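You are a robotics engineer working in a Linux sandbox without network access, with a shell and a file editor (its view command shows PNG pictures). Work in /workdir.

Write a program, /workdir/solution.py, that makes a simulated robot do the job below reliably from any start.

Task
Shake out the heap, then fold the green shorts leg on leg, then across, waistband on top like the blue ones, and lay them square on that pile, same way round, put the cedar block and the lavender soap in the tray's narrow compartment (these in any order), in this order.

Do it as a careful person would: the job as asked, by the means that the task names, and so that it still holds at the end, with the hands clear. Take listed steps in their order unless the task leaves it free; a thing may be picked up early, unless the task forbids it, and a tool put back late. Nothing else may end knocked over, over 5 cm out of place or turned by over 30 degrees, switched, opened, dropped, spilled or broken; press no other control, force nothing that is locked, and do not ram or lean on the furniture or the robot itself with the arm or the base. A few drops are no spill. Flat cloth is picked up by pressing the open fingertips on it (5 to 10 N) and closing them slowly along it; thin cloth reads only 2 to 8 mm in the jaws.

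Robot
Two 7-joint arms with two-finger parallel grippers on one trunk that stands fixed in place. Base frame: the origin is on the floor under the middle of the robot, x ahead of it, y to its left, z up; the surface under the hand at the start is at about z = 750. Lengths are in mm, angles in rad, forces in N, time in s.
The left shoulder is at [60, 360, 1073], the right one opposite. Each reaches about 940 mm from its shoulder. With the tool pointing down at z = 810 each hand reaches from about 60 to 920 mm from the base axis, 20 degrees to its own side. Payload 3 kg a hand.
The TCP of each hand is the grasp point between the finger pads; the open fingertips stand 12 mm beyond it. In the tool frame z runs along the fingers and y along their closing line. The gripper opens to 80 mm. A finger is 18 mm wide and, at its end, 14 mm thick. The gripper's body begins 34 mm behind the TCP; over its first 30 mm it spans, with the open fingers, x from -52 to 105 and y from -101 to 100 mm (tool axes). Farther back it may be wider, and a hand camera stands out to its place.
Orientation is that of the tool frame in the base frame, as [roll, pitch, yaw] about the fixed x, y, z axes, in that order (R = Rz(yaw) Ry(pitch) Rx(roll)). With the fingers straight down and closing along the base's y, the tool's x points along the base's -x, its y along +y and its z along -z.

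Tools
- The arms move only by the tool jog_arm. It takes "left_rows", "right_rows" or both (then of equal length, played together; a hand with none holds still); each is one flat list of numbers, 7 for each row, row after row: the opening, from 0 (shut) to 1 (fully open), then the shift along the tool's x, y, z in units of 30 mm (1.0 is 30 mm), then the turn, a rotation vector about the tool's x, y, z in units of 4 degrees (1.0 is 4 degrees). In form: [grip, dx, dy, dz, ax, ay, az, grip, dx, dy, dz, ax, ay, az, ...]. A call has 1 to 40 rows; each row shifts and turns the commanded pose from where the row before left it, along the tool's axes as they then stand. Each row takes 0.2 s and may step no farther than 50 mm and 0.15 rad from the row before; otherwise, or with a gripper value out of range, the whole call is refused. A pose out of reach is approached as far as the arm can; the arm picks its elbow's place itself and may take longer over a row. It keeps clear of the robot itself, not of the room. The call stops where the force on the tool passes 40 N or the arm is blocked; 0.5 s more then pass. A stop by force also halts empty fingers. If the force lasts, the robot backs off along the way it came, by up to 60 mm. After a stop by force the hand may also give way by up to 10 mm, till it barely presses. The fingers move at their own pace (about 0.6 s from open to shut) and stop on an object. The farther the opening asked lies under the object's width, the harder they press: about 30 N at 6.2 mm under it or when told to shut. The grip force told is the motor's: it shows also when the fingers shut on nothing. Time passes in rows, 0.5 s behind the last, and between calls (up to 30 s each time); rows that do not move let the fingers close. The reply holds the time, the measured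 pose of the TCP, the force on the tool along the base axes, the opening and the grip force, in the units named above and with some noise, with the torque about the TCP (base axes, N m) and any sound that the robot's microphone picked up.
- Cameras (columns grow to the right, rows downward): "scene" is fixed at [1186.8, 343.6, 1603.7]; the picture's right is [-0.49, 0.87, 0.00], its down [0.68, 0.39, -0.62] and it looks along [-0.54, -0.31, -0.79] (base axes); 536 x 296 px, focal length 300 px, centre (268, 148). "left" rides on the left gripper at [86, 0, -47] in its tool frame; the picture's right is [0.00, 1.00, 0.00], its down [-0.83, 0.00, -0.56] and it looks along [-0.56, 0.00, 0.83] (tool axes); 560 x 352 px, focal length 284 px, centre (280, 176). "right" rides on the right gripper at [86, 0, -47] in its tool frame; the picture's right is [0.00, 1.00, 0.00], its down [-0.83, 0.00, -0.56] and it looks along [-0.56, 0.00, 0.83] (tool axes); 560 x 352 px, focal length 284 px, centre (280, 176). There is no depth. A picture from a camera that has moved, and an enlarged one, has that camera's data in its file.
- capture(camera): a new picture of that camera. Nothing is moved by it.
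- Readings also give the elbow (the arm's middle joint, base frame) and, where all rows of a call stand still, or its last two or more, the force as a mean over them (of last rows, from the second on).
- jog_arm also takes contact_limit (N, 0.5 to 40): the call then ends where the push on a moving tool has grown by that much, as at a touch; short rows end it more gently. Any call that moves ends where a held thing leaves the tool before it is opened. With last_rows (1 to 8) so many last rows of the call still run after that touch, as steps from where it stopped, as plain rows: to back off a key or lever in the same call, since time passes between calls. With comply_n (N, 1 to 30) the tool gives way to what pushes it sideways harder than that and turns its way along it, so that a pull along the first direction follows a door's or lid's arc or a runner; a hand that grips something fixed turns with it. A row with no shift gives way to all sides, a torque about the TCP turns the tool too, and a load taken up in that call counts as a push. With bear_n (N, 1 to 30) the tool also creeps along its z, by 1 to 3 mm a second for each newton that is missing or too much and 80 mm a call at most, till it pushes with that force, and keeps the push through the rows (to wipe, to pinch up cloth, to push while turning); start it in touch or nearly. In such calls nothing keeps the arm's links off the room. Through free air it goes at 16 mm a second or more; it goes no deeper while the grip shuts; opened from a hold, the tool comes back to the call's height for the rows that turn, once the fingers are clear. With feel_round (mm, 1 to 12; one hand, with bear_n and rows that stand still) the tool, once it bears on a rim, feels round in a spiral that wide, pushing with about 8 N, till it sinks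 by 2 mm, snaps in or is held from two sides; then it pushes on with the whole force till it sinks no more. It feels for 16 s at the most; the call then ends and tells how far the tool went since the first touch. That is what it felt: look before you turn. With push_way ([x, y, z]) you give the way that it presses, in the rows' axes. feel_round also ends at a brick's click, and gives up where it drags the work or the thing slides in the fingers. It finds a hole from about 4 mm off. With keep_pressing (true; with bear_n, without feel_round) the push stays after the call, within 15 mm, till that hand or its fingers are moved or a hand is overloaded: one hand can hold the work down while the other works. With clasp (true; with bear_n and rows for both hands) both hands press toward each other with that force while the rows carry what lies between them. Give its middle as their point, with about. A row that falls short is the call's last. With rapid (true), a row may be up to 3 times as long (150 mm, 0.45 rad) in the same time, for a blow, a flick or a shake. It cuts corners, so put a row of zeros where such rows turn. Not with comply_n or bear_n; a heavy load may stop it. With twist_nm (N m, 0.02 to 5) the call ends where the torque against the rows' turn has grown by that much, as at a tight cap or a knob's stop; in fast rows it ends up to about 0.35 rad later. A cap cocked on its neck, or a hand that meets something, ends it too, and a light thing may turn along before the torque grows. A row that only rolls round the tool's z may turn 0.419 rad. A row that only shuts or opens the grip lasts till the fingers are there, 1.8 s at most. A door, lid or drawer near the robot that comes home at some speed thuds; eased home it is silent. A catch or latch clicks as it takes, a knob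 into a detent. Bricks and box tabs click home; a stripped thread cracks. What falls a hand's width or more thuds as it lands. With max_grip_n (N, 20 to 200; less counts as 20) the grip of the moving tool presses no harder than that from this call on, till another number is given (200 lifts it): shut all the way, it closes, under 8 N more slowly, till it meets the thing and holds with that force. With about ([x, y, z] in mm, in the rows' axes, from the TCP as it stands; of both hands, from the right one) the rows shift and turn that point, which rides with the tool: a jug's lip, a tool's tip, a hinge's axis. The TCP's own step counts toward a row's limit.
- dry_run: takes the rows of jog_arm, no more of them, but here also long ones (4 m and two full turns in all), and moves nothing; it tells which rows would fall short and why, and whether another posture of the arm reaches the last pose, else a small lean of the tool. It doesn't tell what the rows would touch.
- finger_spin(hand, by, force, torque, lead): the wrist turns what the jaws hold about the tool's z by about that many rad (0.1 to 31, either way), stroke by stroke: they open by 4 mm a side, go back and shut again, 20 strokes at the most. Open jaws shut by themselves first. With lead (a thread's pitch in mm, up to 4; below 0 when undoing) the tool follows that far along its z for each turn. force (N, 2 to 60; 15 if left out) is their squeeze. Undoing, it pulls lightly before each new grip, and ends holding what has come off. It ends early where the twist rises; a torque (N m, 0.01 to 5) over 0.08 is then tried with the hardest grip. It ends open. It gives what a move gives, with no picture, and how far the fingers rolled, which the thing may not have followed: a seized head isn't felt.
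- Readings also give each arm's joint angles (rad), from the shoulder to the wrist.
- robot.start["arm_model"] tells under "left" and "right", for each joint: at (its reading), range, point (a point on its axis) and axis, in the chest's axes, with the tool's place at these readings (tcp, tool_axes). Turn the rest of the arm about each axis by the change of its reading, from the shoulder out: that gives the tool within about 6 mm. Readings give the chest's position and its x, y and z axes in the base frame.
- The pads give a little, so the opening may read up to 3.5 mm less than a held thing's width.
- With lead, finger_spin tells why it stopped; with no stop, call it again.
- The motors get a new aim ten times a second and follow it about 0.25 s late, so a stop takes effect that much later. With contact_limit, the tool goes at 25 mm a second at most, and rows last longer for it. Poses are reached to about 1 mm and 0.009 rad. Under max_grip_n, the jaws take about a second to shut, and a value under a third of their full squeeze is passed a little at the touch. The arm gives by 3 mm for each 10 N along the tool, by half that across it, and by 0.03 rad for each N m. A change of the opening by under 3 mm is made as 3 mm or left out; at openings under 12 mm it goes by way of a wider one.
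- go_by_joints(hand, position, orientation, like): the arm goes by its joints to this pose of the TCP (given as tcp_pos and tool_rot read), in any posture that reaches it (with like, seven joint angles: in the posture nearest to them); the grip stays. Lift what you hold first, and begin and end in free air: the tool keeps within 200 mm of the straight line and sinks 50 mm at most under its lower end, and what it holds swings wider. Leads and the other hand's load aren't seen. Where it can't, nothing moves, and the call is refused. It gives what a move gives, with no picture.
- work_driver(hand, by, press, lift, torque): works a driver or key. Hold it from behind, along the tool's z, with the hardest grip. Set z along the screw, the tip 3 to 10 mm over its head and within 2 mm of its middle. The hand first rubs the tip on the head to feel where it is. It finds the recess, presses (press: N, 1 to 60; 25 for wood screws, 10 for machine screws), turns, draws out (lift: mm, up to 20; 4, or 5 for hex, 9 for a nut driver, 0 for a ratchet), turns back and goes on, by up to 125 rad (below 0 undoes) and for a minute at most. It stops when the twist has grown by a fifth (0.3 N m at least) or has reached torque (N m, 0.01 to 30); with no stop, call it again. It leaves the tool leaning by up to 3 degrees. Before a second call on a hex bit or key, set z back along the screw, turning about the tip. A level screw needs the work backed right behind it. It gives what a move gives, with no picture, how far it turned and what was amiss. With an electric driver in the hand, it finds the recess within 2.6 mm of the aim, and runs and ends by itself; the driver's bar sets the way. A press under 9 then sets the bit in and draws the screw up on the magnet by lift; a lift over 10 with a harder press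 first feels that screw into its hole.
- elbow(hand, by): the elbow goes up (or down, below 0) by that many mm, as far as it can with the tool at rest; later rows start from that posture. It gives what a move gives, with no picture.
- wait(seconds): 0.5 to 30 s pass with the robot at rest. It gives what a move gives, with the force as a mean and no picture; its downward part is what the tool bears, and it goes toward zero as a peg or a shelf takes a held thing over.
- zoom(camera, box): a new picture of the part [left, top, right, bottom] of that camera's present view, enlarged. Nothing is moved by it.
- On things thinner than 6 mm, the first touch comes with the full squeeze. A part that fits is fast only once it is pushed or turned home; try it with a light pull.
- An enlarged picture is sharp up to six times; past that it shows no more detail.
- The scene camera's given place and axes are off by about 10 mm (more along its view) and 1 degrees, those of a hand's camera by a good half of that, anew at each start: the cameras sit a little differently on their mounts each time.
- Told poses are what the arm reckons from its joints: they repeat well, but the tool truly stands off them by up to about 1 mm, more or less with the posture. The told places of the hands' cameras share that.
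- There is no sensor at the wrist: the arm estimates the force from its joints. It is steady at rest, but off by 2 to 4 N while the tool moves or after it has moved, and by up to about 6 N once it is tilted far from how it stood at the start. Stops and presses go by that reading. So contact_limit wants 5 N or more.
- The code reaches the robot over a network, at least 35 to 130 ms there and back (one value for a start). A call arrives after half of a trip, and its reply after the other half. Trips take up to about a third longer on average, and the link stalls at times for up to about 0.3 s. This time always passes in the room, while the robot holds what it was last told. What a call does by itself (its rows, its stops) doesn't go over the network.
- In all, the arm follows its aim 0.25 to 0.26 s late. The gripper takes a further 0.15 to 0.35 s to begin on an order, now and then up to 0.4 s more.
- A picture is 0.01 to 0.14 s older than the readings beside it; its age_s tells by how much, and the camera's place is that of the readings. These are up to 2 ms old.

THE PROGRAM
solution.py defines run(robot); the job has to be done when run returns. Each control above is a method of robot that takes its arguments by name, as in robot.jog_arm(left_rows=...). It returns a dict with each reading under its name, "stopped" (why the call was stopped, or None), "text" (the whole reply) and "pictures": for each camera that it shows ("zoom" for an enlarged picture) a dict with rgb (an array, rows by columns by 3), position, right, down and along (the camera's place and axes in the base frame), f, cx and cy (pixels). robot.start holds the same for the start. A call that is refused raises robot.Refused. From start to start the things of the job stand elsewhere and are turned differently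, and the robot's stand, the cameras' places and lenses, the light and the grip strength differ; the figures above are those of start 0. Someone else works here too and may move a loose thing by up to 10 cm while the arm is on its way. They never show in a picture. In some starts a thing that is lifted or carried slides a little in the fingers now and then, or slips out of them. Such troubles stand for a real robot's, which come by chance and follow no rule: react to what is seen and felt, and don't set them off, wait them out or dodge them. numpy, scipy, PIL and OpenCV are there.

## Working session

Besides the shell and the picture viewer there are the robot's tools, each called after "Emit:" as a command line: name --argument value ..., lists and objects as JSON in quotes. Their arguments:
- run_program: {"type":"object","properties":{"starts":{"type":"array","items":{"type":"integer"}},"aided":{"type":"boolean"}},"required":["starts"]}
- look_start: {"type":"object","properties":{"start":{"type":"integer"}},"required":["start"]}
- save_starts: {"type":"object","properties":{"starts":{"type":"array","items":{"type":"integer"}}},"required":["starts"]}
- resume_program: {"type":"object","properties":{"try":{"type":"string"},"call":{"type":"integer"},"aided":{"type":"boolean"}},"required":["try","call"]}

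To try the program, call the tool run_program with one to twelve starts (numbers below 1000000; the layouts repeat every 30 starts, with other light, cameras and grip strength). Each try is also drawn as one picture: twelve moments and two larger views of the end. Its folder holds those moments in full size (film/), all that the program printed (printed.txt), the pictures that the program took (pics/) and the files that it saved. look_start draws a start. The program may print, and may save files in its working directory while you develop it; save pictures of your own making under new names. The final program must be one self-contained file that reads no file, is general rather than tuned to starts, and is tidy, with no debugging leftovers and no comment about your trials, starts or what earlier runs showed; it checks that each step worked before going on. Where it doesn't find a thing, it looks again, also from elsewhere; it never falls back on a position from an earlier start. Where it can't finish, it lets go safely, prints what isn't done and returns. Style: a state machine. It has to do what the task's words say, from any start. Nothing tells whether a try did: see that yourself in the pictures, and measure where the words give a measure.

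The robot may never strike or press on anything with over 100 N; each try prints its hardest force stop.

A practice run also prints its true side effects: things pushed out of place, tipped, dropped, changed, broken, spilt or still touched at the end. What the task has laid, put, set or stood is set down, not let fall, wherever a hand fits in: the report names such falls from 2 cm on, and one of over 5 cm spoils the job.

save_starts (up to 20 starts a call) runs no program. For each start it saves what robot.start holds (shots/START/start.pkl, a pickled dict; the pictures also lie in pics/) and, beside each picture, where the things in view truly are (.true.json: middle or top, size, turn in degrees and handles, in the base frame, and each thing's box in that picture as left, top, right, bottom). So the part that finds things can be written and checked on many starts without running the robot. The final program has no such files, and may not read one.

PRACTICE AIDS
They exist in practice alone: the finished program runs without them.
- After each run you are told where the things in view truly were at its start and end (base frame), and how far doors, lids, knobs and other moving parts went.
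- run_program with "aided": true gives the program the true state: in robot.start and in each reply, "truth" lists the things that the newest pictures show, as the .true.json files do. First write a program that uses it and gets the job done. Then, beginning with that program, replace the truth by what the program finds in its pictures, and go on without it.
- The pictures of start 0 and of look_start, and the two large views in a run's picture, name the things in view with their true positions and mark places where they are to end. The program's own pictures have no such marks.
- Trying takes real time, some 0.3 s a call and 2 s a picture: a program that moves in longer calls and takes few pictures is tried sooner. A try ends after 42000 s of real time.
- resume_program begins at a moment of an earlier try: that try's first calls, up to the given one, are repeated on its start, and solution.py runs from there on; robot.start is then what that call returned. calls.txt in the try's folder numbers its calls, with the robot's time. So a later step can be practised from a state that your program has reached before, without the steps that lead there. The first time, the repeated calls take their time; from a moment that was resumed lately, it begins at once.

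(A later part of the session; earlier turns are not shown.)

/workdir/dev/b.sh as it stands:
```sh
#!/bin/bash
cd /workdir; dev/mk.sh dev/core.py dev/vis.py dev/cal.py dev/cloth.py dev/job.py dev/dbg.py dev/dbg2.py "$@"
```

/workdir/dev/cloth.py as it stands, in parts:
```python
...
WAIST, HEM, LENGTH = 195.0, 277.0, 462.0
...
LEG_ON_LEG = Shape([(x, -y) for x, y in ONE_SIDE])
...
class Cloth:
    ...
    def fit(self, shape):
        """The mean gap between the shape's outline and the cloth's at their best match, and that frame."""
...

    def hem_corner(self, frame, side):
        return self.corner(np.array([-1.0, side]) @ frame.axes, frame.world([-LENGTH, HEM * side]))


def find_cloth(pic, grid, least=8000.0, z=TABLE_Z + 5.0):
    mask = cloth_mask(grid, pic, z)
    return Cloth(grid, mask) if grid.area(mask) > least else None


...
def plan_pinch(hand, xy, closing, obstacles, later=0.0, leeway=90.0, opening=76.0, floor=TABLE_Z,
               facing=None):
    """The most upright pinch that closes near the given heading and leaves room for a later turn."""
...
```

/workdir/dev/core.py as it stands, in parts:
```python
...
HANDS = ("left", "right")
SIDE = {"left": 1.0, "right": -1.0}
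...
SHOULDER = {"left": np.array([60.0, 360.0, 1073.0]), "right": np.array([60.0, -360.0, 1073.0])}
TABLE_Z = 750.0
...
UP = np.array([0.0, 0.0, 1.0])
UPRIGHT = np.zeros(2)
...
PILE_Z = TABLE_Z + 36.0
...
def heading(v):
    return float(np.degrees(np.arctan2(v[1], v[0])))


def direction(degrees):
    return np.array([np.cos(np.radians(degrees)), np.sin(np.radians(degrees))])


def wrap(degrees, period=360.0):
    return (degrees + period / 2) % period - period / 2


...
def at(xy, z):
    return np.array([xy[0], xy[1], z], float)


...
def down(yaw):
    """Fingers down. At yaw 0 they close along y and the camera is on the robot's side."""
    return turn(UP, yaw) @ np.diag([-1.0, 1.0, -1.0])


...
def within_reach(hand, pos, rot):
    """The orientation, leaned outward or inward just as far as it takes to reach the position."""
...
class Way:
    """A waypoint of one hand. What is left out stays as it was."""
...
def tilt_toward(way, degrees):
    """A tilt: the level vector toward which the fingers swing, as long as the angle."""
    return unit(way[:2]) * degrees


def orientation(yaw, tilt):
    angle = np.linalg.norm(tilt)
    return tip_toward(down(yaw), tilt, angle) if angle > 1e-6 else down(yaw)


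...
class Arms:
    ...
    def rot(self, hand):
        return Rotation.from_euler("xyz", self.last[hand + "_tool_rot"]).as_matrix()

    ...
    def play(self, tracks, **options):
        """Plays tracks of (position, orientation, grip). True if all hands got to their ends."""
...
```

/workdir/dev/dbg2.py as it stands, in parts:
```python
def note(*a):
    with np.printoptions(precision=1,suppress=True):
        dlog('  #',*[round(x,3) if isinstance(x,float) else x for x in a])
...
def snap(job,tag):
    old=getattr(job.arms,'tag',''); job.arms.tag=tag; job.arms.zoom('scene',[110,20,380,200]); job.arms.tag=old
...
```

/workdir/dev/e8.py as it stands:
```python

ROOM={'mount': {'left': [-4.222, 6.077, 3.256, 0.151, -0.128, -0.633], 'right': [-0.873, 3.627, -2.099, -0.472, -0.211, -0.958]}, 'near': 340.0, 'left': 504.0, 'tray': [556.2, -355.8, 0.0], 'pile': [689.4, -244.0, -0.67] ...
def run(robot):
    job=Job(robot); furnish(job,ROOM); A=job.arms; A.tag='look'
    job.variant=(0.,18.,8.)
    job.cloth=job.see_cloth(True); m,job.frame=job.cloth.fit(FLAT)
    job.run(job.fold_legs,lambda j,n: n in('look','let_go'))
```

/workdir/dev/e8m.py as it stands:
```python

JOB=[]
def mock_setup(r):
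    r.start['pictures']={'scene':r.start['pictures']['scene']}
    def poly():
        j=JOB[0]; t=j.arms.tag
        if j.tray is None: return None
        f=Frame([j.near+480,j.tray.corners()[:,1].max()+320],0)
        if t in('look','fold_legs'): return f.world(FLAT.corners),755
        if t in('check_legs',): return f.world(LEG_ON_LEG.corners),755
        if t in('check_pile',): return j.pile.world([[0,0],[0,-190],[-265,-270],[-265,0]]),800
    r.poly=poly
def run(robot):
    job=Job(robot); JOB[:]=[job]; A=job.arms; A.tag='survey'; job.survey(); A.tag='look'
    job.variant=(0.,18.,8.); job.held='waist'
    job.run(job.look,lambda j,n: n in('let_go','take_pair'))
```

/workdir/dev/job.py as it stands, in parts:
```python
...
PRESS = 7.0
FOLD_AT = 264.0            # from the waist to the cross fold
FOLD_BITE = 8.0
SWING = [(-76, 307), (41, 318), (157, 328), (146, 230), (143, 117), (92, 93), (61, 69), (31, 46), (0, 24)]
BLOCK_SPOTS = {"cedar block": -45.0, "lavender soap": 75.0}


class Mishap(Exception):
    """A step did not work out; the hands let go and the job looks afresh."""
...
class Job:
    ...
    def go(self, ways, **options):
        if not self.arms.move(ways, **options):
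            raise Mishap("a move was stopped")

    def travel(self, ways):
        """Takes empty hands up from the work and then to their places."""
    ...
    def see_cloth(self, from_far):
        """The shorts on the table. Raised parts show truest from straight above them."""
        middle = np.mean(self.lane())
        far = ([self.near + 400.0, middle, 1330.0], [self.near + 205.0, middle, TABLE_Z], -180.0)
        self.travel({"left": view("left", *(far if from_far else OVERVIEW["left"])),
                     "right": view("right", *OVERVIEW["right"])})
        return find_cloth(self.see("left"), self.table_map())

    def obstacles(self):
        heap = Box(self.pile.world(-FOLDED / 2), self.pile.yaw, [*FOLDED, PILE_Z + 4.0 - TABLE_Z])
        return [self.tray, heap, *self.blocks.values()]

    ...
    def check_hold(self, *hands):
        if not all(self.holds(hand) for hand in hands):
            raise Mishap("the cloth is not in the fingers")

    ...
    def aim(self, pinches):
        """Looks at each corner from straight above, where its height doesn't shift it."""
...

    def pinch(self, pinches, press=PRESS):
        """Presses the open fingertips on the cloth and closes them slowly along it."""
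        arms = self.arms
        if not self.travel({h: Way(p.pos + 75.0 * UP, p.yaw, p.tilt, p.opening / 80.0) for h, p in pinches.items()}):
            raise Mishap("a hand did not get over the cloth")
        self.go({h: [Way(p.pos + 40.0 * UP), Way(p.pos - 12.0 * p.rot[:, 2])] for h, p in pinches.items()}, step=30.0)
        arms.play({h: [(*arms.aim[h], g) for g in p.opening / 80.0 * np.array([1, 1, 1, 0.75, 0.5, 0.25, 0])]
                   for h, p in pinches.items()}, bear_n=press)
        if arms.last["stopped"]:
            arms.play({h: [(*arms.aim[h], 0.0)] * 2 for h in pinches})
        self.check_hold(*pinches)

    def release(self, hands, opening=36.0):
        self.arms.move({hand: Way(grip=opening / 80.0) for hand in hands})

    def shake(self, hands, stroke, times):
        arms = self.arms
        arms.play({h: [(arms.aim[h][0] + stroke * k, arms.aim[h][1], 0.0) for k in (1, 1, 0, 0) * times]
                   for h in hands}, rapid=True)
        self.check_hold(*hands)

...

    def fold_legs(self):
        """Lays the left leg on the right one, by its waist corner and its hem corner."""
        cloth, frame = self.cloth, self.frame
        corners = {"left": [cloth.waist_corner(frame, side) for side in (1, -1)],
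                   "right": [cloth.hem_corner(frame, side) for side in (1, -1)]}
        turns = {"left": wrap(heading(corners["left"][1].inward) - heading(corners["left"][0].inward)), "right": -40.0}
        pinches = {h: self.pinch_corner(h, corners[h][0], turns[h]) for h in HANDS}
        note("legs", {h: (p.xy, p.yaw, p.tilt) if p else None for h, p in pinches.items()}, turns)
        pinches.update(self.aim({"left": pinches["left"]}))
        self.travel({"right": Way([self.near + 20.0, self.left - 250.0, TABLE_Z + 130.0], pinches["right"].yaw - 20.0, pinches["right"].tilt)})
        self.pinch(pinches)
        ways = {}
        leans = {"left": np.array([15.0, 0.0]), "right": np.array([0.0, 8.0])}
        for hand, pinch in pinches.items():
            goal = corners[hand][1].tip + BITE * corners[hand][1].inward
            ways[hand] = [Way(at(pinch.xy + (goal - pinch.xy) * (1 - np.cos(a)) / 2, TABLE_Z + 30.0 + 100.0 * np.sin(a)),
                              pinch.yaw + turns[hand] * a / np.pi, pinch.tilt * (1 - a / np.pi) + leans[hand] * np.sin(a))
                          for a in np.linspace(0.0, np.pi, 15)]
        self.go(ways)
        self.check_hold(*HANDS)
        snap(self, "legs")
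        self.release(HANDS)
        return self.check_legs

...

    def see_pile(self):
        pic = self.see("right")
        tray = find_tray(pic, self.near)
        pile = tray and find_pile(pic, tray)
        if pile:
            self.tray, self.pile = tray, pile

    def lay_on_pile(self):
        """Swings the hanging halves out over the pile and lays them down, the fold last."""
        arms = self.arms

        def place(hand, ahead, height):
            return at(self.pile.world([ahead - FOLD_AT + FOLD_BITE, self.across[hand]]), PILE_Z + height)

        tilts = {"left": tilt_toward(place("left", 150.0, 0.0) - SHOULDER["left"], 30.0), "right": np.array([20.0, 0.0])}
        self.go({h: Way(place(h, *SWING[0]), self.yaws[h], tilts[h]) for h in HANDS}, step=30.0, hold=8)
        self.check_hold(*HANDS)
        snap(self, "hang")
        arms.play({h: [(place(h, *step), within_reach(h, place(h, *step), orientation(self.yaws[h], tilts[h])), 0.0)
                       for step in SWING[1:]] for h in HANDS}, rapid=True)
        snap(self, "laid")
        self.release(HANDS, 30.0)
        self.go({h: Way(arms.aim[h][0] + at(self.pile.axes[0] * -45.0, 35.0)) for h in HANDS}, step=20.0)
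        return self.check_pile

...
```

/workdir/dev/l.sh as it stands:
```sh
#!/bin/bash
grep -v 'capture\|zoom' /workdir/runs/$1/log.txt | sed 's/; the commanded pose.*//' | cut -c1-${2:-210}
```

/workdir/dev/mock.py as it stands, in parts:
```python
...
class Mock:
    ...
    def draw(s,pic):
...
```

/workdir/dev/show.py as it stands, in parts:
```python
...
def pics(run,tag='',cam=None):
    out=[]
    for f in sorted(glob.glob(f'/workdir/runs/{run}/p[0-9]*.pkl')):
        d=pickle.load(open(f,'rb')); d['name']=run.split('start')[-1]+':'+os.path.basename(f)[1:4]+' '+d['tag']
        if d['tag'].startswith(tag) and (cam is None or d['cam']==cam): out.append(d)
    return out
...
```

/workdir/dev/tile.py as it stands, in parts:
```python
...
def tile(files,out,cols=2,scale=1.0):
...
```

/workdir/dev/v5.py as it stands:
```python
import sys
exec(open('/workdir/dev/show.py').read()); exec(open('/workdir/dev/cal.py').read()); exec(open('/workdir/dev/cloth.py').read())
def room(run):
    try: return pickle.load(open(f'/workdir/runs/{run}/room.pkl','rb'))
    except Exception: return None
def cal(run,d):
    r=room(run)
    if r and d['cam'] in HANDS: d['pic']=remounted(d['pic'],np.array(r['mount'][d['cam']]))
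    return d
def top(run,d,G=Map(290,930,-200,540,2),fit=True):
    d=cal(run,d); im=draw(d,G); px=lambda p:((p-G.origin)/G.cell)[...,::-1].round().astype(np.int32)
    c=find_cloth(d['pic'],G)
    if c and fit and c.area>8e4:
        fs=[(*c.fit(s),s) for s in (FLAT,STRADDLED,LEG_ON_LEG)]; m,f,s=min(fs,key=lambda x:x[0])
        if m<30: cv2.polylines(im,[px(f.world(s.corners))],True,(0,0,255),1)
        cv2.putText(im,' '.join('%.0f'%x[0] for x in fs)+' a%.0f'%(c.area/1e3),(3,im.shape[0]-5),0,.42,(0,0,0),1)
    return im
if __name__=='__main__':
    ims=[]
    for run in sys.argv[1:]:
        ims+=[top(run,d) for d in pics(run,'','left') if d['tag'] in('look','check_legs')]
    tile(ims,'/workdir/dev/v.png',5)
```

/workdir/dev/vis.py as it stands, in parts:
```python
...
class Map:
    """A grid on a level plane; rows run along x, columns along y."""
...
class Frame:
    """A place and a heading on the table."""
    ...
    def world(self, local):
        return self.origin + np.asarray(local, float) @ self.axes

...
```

View /workdir/dev/v.png

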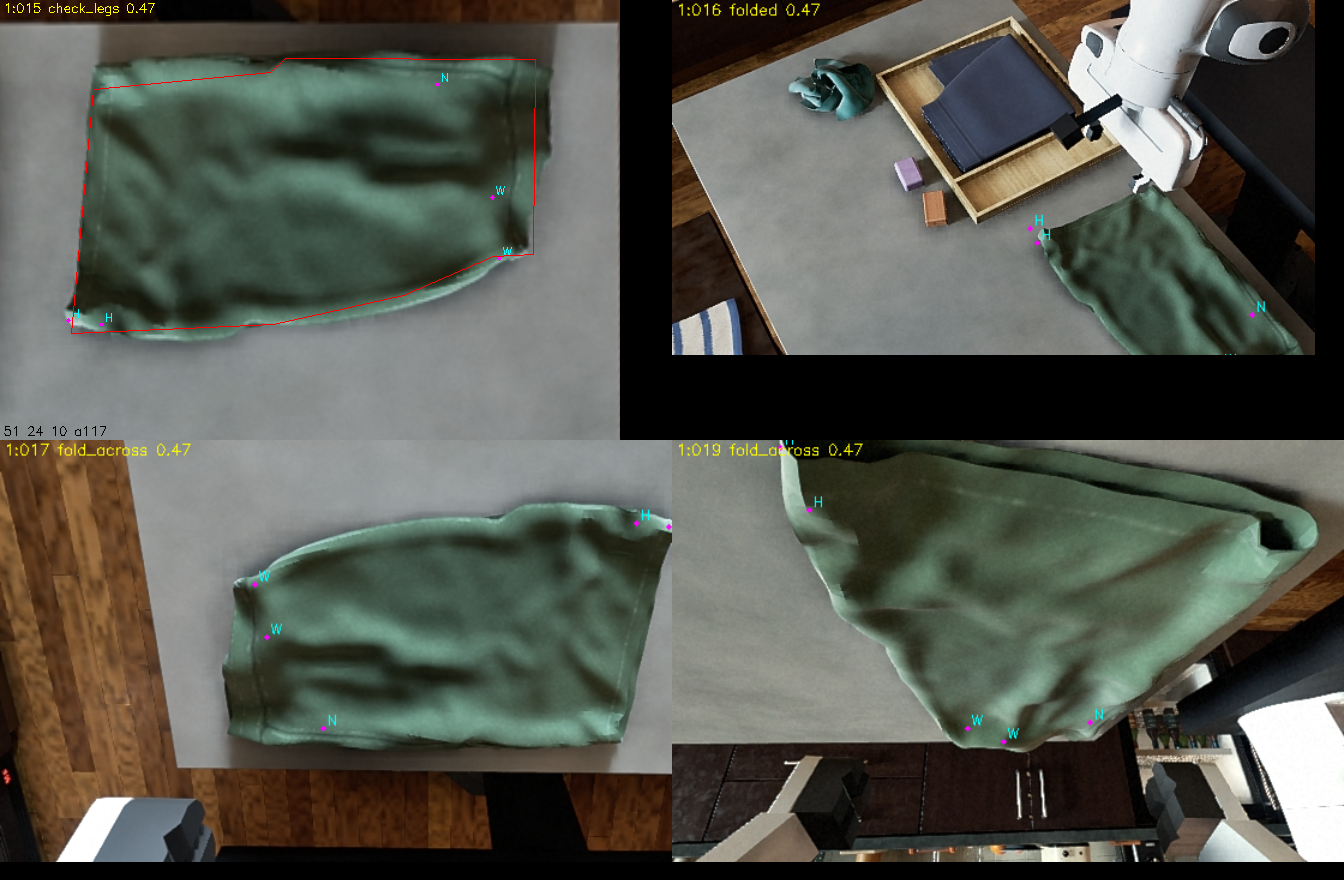

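```bash
cd /workdir; python3 - <<'E'
s=open('dev/job.py').read()
a=s.index("    def fold_legs(self):"); b=s.index("    def see_pile(self):")
new='''    def carry(self, pinches, stations, span=None, tilts=None):
        """Waypoints that take both pinches through stations (x, y, height, heading) of the line between them."""
        line = pinches["left"].xy - pinches["right"].xy
        half = (span or np.linalg.norm(line)) / 2
        return {h: [Way(at(np.array([x, y]) + half * SIDE[h] * direction(yaw), TABLE_Z + height),
                        pinches[h].yaw + wrap(yaw - heading(line)), tilts[h] if tilts else UPRIGHT)
                    for x, y, height, yaw in stations] for h in HANDS}

    def lift_off(self, pinches, height):
        """Stations that raise two pinches from the table and turn them till the hands are side by side."""
        middle = (pinches["left"].xy + pinches["right"].xy) / 2
        start = heading(pinches["left"].xy - pinches["right"].xy)
        return [(*middle, max(height * rise, 70.0), start + wrap(90.0 - start) * part)
                for rise, part in ((0.2, 0.0), (0.5, 0.22), (0.8, 0.5), (1.0, 0.75), (1.0, 1.0))]

    def gather(self, hand, pinch):
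        """Draws the cloth under the open fingertips half way together, and leaves it there."""
        self.go({hand: [Way(pinch.pos + 40.0 * UP), Way(pinch.pos - 10.0 * pinch.rot[:, 2])]}, step=30.0)
        self.arms.play({hand: [(*self.arms.aim[hand], g) for g in (1.0, 1.0, 1.0, 0.8, 0.6, 0.45, 0.45)]}, bear_n=6.0)
        self.go({hand: [Way(pinch.pos + 25.0 * UP), Way(pinch.pos + 50.0 * UP, grip=1.0)]}, step=25.0)

    def fold_legs(self):
        """Lifts the shorts by their middle line, so that leg hangs on leg, and lays them down so."""
        frame = self.frame
        waist, between = self.cloth.middle_line(frame)
        pinches = {h: plan_pinch(h, xy, frame.yaw + 90.0, self.obstacles(), 90.0, 0.0, 80.0, facing=facing)
                   for h, xy, facing in (("left", waist, 180.0), ("right", between, 0.0))}
        note("legs", {h: (p.xy, p.yaw, p.tilt) if p else None for h, p in pinches.items()})
        self.hover(pinches)
        self.gather("right", pinches["right"])
        self.press(pinches)
        y = self.left - 130.0 - np.linalg.norm(waist - between) / 2
        self.go(self.carry(pinches, self.lift_off(pinches, 340.0)[:-1] + [(self.near + 400.0, y, 350.0, 90.0)]), hold=2)
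        self.check_hold(*HANDS)
        self.shake(HANDS, np.array([-70.0, 0.0, 0.0]), 2)
        self.go(self.carry(pinches, [(self.near + x, y, height, 90.0) for x, height in DRAW_IN]), step=40.0)
        self.check_hold(*HANDS)
        self.release(HANDS)
        return self.check_legs

    def check_legs(self):
        self.cloth = self.see_cloth(False)
        match, self.frame = self.cloth.fit(LEG_ON_LEG)
        note("leg on leg", match, self.frame.origin, self.frame.yaw, self.cloth.area)
        return self.fold_across if match < 22.0 else self.look

    def fold_across(self):
        """Picks the shorts up along the line of the cross fold, so that both halves hang down."""
        frame, local = self.frame, self.frame.local(self.cloth.outline)
        waist = np.median(local[(local[:, 0] > -90.0) & (abs(local[:, 1] + WAIST / 2) < 60.0), 0])
        line = waist - FOLD_AT
        band = local[abs(local[:, 0] - line - 8.0) < 14.0, 1]
        edges = {"left": np.median(band[band > -100.0]), "right": np.median(band[band < -100.0])}
        pinches = {h: plan_pinch(h, frame.world([line, edges[h] - INSET * SIDE[h]]), frame.yaw, self.obstacles(),
                                 leeway=0.0, opening=FOLD_OPENING, facing=frame.yaw - 90.0 * SIDE[h]) for h in HANDS}
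        note("across", waist, edges, {h: (p.xy, p.yaw, p.tilt) if p else None for h, p in pinches.items()})
        self.see_pile()
        self.hover(pinches)
        self.press(pinches, 8.0)
        self.pair = pinches
        self.go(self.carry(pinches, self.lift_off(pinches, PILE_Z - TABLE_Z + SWING[0][1])), hold=1)
        self.check_hold(*HANDS)
        snap(self, "lifted")
        return self.lay_on_pile

'''
s=s[:a]+new+s[b:]
a=s.index("        def place(hand, ahead, height):"); b=s.index('        snap(self, "laid")')
s=s[:a]+'''        ready, *swing = [(*self.pile.world([ahead - FOLD_AT + FOLD_BITE, -FOLD_MIDDLE]), PILE_Z - TABLE_Z + height,
                          self.pile.yaw + 90.0) for ahead, height in SWING]
        tilts = {"left": tilt_toward(self.pile.origin - SHOULDER["left"][:2], 25.0), "right": np.array([12.0, 0.0])}
        self.go(self.carry(self.pair, [ready], tilts=tilts), step=30.0, hold=8)
        self.check_hold(*HANDS)
        arms.play({h: [(way.pos, within_reach(h, way.pos, orientation(way.yaw, way.tilt)), 0.0) for way in ways]
                   for h, ways in self.carry(self.pair, swing, tilts=tilts).items()}, rapid=True)
'''+s[b:]
a=s.index("    def pinch(self, pinches, press=PRESS):"); b=s.index("        self.go({h: [Way(p.pos + 40.0 * UP), Way(p.pos - 12.0")
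s=s[:a]+'''    def hover(self, pinches):
        if not self.travel({h: Way(p.pos + 75.0 * UP, p.yaw, p.tilt, p.opening / 80.0) for h, p in pinches.items()}):
            raise Mishap("a hand did not get over the cloth")

    def pinch(self, pinches):
        self.hover(pinches)
        self.press(pinches)

    def press(self, pinches, press=PRESS):
        """Presses the open fingertips on the cloth and closes them slowly along it."""
        arms = self.arms
'''+s[b:]
s=s.replace("FOLD_BITE = 8.0\n","FOLD_BITE = 8.0\nFOLD_MIDDLE = 138.0\nFOLD_OPENING = 76.0\nINSET = 18.0\nDRAW_IN = [(460, 320), (420, 275), (320, 170), (200, 70), (100, 45), (80, 28)]\n")
open('dev/job.py','w').write(s)
s=open('dev/cloth.py').read()
a=s.index("    def hem_corner("); b=s.index("def find_cloth(")
s=s[:a]+'''    def middle_line(self, frame):
        """Two places to pinch: in the middle of the waistband, and across the gap between the legs."""
        local = frame.local(self.outline)
        gap = local[(abs(local[:, 1]) < 70.0) & (abs(local[:, 0] + 300.0) < 120.0)]
        crotch = gap[gap[:, 0] > gap[:, 0].max() - 5.0].mean(0) if len(gap) else np.array([-250.0, 0.0])
        waist = np.median(local[(abs(local[:, 1] - crotch[1]) < 25.0) & (local[:, 0] > -120.0), 0])
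        between = np.array([min(crotch[0] - 20.0, -340.0), crotch[1]])
        while between[0] < crotch[0] - 20.0:
            row = gap[abs(gap[:, 0] - between[0]) < 4.0, 1]
            if len(row) == 0 or np.ptp(row) < 58.0:
                between[1] = (row.min() + row.max()) / 2 if len(row) else between[1]
                break
            between[0] += 5.0
        return frame.world([waist - 32.0, 0.7 * crotch[1]]), frame.world(between)


'''+s[b:]
open('dev/cloth.py','w').write(s)
s=open('dev/e8m.py').read()
s=s.replace("return f.world(LEG_ON_LEG.corners),755","return Frame([j.near+55,j.left-90],90).world(LEG_ON_LEG.corners),755")
open('dev/e8m.py','w').write(s)
E
dev/b.sh dev/e8m.py; python3 dev/mock.py 1 23; cut -c1-250 /tmp/mock/log.txt | sed 's/| .*//' | grep -v capture | sed -n 5,36p
```

```text
call 12 NEAR -29 [array([790., 186., 837.]), array([480., 187., 838.])] 2 9 [ 493.  256. 1137.] [ 480.  186. 1098.]
call 13 NEAR -19 [array([790., 186., 837.]), array([480., 187., 773.])] 2 9 [ 493.  256. 1137.] [ 480.  186. 1080.]
call 14 NEAR 13 [array([790., 186., 837.]), array([480., 187., 773.])] 3 9 [ 564.  239. 1106.] [ 480.  186. 1033.]
call 15 NEAR -14 [array([790., 186., 837.]), array([479., 186., 812.])] 2 9 [ 493.  256. 1137.] [ 479.  186. 1072.]
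call 16 NEAR -23 [array([790., 186., 774.]), array([479., 186., 774.])] 2 9 [ 498.  255. 1111.] [ 479.  186. 1062.]
call 17 NEAR -19 [array([790., 186., 774.]), array([479., 186., 774.])] 2 9 [ 501.  254. 1090.] [ 479.  186. 1034.]
call 18 NEAR -26 [array([ 740.,  374., 1100.]), array([ 740.,   63., 1100.])] 2 9 [ 496.  255. 1125.] [ 479.  186. 1080.]
call 20 WRIST 0.09
call 21 WRIST 0.09
call 26 WRIST 0.18
call 27 WRIST 0.18
call 31 WRIST 0.01
call 33 WRIST 0.01
call 34 WRIST 0.13
clock 86.2 calls 66
call 12 NEAR -24 [array([835., 137., 839.]), array([528., 136., 837.])] 3 9 [ 565.  212. 1081.] [ 528.  136. 1097.]
call 13 NEAR -26 [array([835., 137., 839.]), array([528., 136., 772.])] 3 9 [ 565.  212. 1081.] [ 528.  136. 1079.]
call 14 NEAR -13 [array([835., 137., 839.]), array([528., 136., 772.])] 3 9 [ 565.  212. 1081.] [ 528.  136. 1032.]
call 15 NEAR -25 [array([835., 137., 839.]), array([528., 136., 812.])] 3 9 [ 565.  212. 1081.] [ 528.  136. 1072.]
call 16 NEAR -26 [array([832., 137., 775.]), array([528., 136., 774.])] 3 9 [ 566.  211. 1066.] [ 528.  136. 1067.]
call 17 NEAR -26 [array([832., 137., 775.]), array([528., 136., 774.])] 3 9 [ 567.  210. 1028.] [ 528.  136. 1034.]
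call 18 NEAR -18 [array([ 788.,  324., 1100.]), array([ 788.,   14., 1100.])] 3 9 [ 582.  210. 1045.] [ 528.  136. 1057.]
call 20 WRIST 0.17
call 21 WRIST 0.17
call 31 WRIST 0.07
call 33 WRIST 0.07
call 34 WRIST 0.09
call 35 WRIST 0.2
clock 85.80000000000001 calls 66
[10 9.2s 2r] look L(670 185 1262) g80.0 f(0 0 0) R(534 -340 1126) g80.0 f(0 0 0) 
  # flat 1.381 [819.4 185.2] -0.019 219712.0
  # legs {'left': (array([790. , 185.7]), np.float64(-180.01857300004139), array([-0.,  0.])), 'right': (array([479.4, 186. ]), np.float64(-0.018573000041413934), array([ 0., -0.]))}
[12 11.2s 2r] fold_legs L(790 186 837) g80.0 f(0 0 0) R(480 187 838) g80.0 f(0 0 0) 
[13 12.4s 2r] fold_legs L(790 186 837) g80.0 f(0 0 0) R(480 187 773) g80.0 f(0 0 0) 
[14 14.4s 2r] fold_legs L(790 186 837) g80.0 f(0 0 0) R(480 187 773) g36.0 f(0 0 0) 
[15 15.4s 2r] fold_legs L(790 186 837) g80.0 f(0 0 0) R(479 186 812) g80.0 f(0 0 0) 
[16 16.6s 2r] fold_legs L(790 186 774) g80.0 f(0 0 0) R(479 186 774) g80.0 f(0 0 0) 
[17 18.6s 2r] fold_legs L(790 186 774) g4.0 f(0 0 0) R(479 186 774) g4.0 f(0 0 0) 
[18 22.8s 2r] fold_legs L(740 374 1100) g4.0 f(0 0 0) R(740 63 1100) g4.0 f(0 0 0) 
[19 25.0s 2r] fold_legs L(740 374 1100) g4.0 f(0 0 0) R(740 63 1100) g4.0 f(0 0 0) 
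[20 28.8s 2r] fold_legs L(420 374 778) g4.0 f(0 0 0) R(420 63 778) g4.0 f(0 0 0) 
[21 29.6s 2r] fold_legs L(420 374 778) g36.0 f(0 0 0) R(420 63 778) g36.0 f(0 0 0) 
[22 31.6s 2r] check_legs L(453 190 1264) g80.0 f(0 0 0) R(534 -340 1126) g80.0 f(0 0 0) 
  # leg on leg 1.313 [394.1 413.2] 90.313 110408.0
  # across 1.242 {'left': np.float64(-3.4607230379336977), 'right': np.float64(-265.4786826013739)} {'left': (array([417. , 150.6]), np.float64(0.31339230403047225), array([0., 0.])), 'right': (array([643.1, 151.8]), np.float64(180.31339230403046), a
[25 34.4s 3r] fold_across L(417 151 837) g76.0 f(0 0 0) R(642 152 838) g76.0 f(0 0 0) 
[26 35.6s 3r] fold_across L(417 151 774) g76.0 f(0 0 0) R(641 152 775) g76.0 f(0 0 0) 
[27 37.6s 3r] fold_across L(417 151 774) g4.0 f(0 0 0) R(641 152 775) g4.0 f(0 0 0) 
[28 41.2s 3r] fold_across L(530 264 1093) g4.0 f(0 0 0) R(530 38 1093) g4.0 f(0 0 0) 
[29] zoom scene lifted
[30 47.2s 3r] lay_on_pile L(354 -269 1093) g4.0 f(0 0 0) R(354 -495 1093) g4.0 f(0 0 0) 
[31 49.4s 3r] lay_on_pile L(430 -269 810) g4.0 f(0 0 0) R(430 -495 810) g4.0 f(0 0 0) 
[32] zoom scene laid
[33 50.2s 3r] lay_on_pile L(430 -269 810) g30.0 f(0 0 0) R(430 -495 810) g30.0 f(0 0 0) 
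[34 51.4s 3r] lay_on_pile L(385 -269 845) g30.0 f(0 0 0) R(385 -495 845) g30.0 f(0 0 0) 
[35 53.6s 3r] check_pile L(453 190 1264) g80.0 f(0 0 0) R(534 -340 1126) g80.0 f(0 0 0) 
  # packet [-265. -269.] [-1.  1.] 61596.0
[37] zoom right check_pile
[38] zoom right check_pile
[39 55.4s 3r] stow L(453 190 1264) g80.0 f(0 0 0) R(720 -175 1002) g80.0 f(0 0 0) 
  # carry cedar block [ 777.8 -205.9] 67.15 {'take': Way([ 778. -206.  767.],67,[-4. -9.],0.8), 'put': Way([ 510. -186.  773.],90,[ -0. -10.],None)}
```

```bash
cd /workdir; sed -i "s/n in('look','let_go'))/n in('look','let_go','stow'))/; /job.variant/d" dev/e8.py; dev/b.sh dev/e8.py; cat > dev/v6.py <<'E'
exec(open('/workdir/dev/v5.py').read().split("if __name__")[0])
BLUE=np.array([[0,0],[0,-192],[-40,-194],[-150,-243],[-268,-274],[-268,0]]); BLUE2=np.array([[-268,-274],[-72,-286],[-72,-215]])
def pile(run,d,z=805):
    r=room(run); x,y=r['tray'][:2]; G=Map(x-200,x+200,y-240,y+200,0.8); d=cal(run,d); im=draw(d,G,z)
    px=lambda p:((np.array(p)-G.origin)/G.cell)[...,::-1].round().astype(np.int32); f=Frame(r['pile'][:2],r['pile'][2])
    cv2.polylines(im,[px(f.world(BLUE))],True,(0,0,255),1); cv2.polylines(im,[px(f.world(BLUE2))],False,(0,0,255),1)
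    return im
if __name__=='__main__':
    ims=[]
    for run in sys.argv[1:]:
        for d in pics(run):
            if d['tag']=='check_legs': ims.append(top(run,d,Map(320,760,-100,500,1.09)))
            if d['tag']=='check_pile' and d['pic']['f']<400: ims.append(pile(run,d))
            if d['tag'] in('lifted','laid','side') and len(sys.argv)<3: ims.append(draw(d))
    tile(ims,'/workdir/dev/v.png',3)
E
```

```text
(no output)
```

Emit:
resume_program --try "009_start1" --call 84 --aided true

```text
start 1: the program ran to its end; ended at 280 s after 29 calls; force stops 0; side effects: none; picture: runs/014_start1/film.png
truly, at the start (base frame, mm): green shorts middle [576.0, 117.0, 781.0], its own corners (two of the hem, then the upper outer ends) [[530.0, 158.0, 751.0], [550.0, 50.0, 751.0], [561.0, 39.0, 783.0], [470.0, 115.0, 752.0]], the middle of its top edge [610.0, 37.0, 807.0], 22% lying open; cedar block middle [778.0, -206.0, 761.0], turned -113.0 degrees; tray's narrow compartment top [556.0, -186.0, 756.0], turned -90.0 degrees; lavender soap middle [781.0, -307.0, 762.0], turned -97.0 degrees; folded blue shorts middle [555.0, -400.0, 780.0], turned -90.0 degrees; pine linen tray middle [555.0, -355.0, 762.0], turned -90.0 degrees; folded blue shorts middle [539.0, -412.0, 764.0], turned -91.0 degrees
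truly, at the end (base frame, mm): green shorts middle [532.0, -374.0, 799.0], its own corners (two of the hem, then the upper outer ends) [[591.0, -520.0, 803.0], [568.0, -514.0, 789.0], [680.0, -436.0, 805.0], [701.0, -384.0, 805.0]], the middle of its top edge [674.0, -264.0, 802.0], 30% lying open; cedar block middle [778.0, -206.0, 761.0], turned -113.0 degrees; tray's narrow compartment top [556.0, -186.0, 756.0], turned -90.0 degrees; lavender soap middle [781.0, -307.0, 762.0], turned -97.0 degrees; folded blue shorts middle [555.0, -400.0, 780.0], turned -90.0 degrees; folded blue shorts middle [539.0, -412.0, 764.0], turned -91.0 degrees; pine linen tray middle [555.0, -355.0, 762.0], turned -90.0 degrees
```

```bash
cd /workdir; dev/l.sh 014_start1 330; python3 dev/v6.py 014_start1
```

```text
[1 210.5s 4r] look L(670 184 1262) g80.2 f(-1 1 1) R(533 -340 1126) g79.8 f(1 -1 -1) | 389 373 761 / 392 -118 766 / 805 -8 752 / 773 332 757 / 718 161 752 0.78 796.0 
  # legs {'left': (array([772.2, 178.2]), np.float64(-177.80494616235518), array([-0., -0.])), 'right': (array([472.3, 176.2]), np.float64(2.1950538376448208), array([0., 0.]))}
[3 213.2s 7r] fold_legs L(772 176 838) g80.2 f(-0 1 0) R(472 175 837) g79.8 f(-2 -0 -0) | 389 373 761 / 392 -118 766 / 805 -8 752 / 773 332 757 / 718 161 752 0.78 796.0 
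[4 214.4s 10r] fold_legs L(772 176 838) g80.2 f(-0 0 0) R(472 175 772) g79.8 f(-2 -1 0) | 389 373 761 / 392 -118 766 / 805 -8 752 / 773 332 757 / 718 161 752 0.78 796.0 
[5 218.9s 44r] fold_legs L(772 176 838) g80.2 f(-0 0 0) R(474 176 764) g35.0 f(-0 -1 5) | 386 361 761 / 383 -103 766 / 805 -8 751 / 772 333 755 / 718 161 752 0.78 795.0 
[6 220.3s 50r] fold_legs L(772 176 838) g80.2 f(-0 0 0) R(472 176 809) g80.2 f(1 -1 0) | 386 361 761 / 383 -103 766 / 805 -8 751 / 772 333 755 / 718 161 752 0.78 795.0 
[7 222.2s 58r] fold_legs L(772 177 774) g80.2 f(0 0 0) R(471 176 771) g80.2 f(-1 -1 0) | 386 361 761 / 383 -103 766 / 805 -8 751 / 772 332 755 / 718 161 752 0.79 795.0 
[8 226.4s 94r] fold_legs L(773 176 766) g3.4 f(-1 -1 8) R(473 176 764) g4.2 f(-0 -1 6) | 381 330 761 / 371 -63 766 / 809 22 752 / 781 302 753 / 713 171 763 0.71 796.0 
[9 230.8s 141r] fold_legs L(740 374 1096) g3.4 f(0 1 -0) R(739 73 1095) g4.2 f(-1 1 -2) | 736 22 822 / 749 1 834 / 736 392 919 / 734 381 954 / 749 309 1088 0.13 1116.0 
[10 233.3s 199r] fold_legs L(740 374 1096) g3.4 f(1 -0 0) R(740 74 1094) g4.2 f(0 1 -1) | 766 34 819 / 787 17 834 / 725 387 918 / 725 378 953 / 750 309 1087 0.16 1115.0 
[11 237.1s 288r] fold_legs L(419 374 777) g3.4 f(2 -1 1) R(418 74 776) g4.2 f(1 -1 1) | 649 -18 759 / 655 -34 775 / 570 391 756 / 521 370 773 / 423 310 771 0.43 797.0 
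[12 242.7s 351r] fold_legs L(419 374 777) g36.5 f(1 0 0) R(418 74 775) g36.1 f(-0 -0 0) | 650 -18 759 / 655 -34 775 / 572 390 753 / 525 370 776 / 416 310 764 0.46 790.0 
[13 245.4s 369r] check_legs L(454 189 1262) g80.2 f(0 -0 1) R(533 -337 1123) g80.2 f(-0 0 -0) | 650 -18 759 / 655 -34 775 / 572 390 753 / 525 370 775 / 412 312 764 0.47 790.0 
  # leg on leg 7.027 [391.2 422.4] 89.784 116036.0
  # across -0.004 {'left': np.float64(2.2412732152132016), 'right': np.float64(-263.7870109655987)} {'left': (array([406. , 158.4]), np.float64(-0.2161243644728188), array([ 0., -0.])), 'right': (array([636. , 157.5]), np.float64(179.78387563552718), array([-0.,  0.]))}
[16 249.2s 374r] fold_across L(406 157 834) g76.0 f(-0 -1 1) R(635 159 834) g76.0 f(-0 -0 1) | 650 -18 759 / 655 -34 775 / 572 390 753 / 525 370 775 / 412 312 764 0.47 790.0 
[17 251.1s 392r] fold_across L(405 158 771) g76.0 f(-1 1 1) R(634 158 770) g76.0 f(1 -1 1) | 650 -18 759 / 655 -34 775 / 572 390 753 / 525 370 775 / 412 312 763 0.47 790.0 
[18 256.1s 500r] fold_across L(406 158 767) g13.3 f(1 2 10) R(635 158 766) g8.0 f(0 -0 8) | 657 10 760 / 660 -9 774 / 566 370 754 / 520 347 775 / 409 287 762 0.42 791.0 
[19 260.6s 592r] fold_across L(522 274 1090) g7.2 f(-0 -0 -1) R(522 41 1088) g7.6 f(1 1 -0) | 520 29 914 / 490 27 903 / 556 107 839 / 532 160 818 / 558 270 842 0.1 1109.0 
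[21 266.6s 702r] lay_on_pile L(357 -267 1090) g7.2 f(1 -1 -1) R(360 -501 1089) g7.2 f(1 1 -1) | 364 -513 914 / 335 -516 902 / 394 -427 842 / 371 -378 821 / 395 -270 850 0.1 1113.0 
[22 269.0s 753r] lay_on_pile L(433 -268 810) g9.1 f(4 -0 7) R(437 -501 809) g8.4 f(2 -0 7) | 592 -520 803 / 568 -514 790 / 679 -437 809 / 701 -383 806 / 674 -265 805 0.29 833.0 
[24 275.7s 902r] lay_on_pile L(433 -268 812) g30.4 f(0 -1 1) R(437 -501 810) g30.0 f(-2 -1 -2) | 591 -520 803 / 568 -514 789 / 680 -436 805 / 701 -384 805 / 674 -264 801 0.29 832.0 
[25 276.9s 929r] lay_on_pile L(386 -266 842) g30.4 f(1 -1 0) R(391 -501 841) g30.0 f(-0 -2 -2) | 591 -520 803 / 568 -514 789 / 680 -436 805 / 701 -384 805 / 674 -264 802 0.3 830.0 
[26 279.8s 935r] check_pile L(454 191 1261) g79.4 f(-1 0 1) R(537 -342 1121) g80.2 f(-0 0 -1) | 591 -520 803 / 568 -514 789 / 680 -436 805 / 701 -384 805 / 674 -264 802 0.3 830.0 
  # packet [-281.5 -287. ] [17.  7.] 70949.25
```

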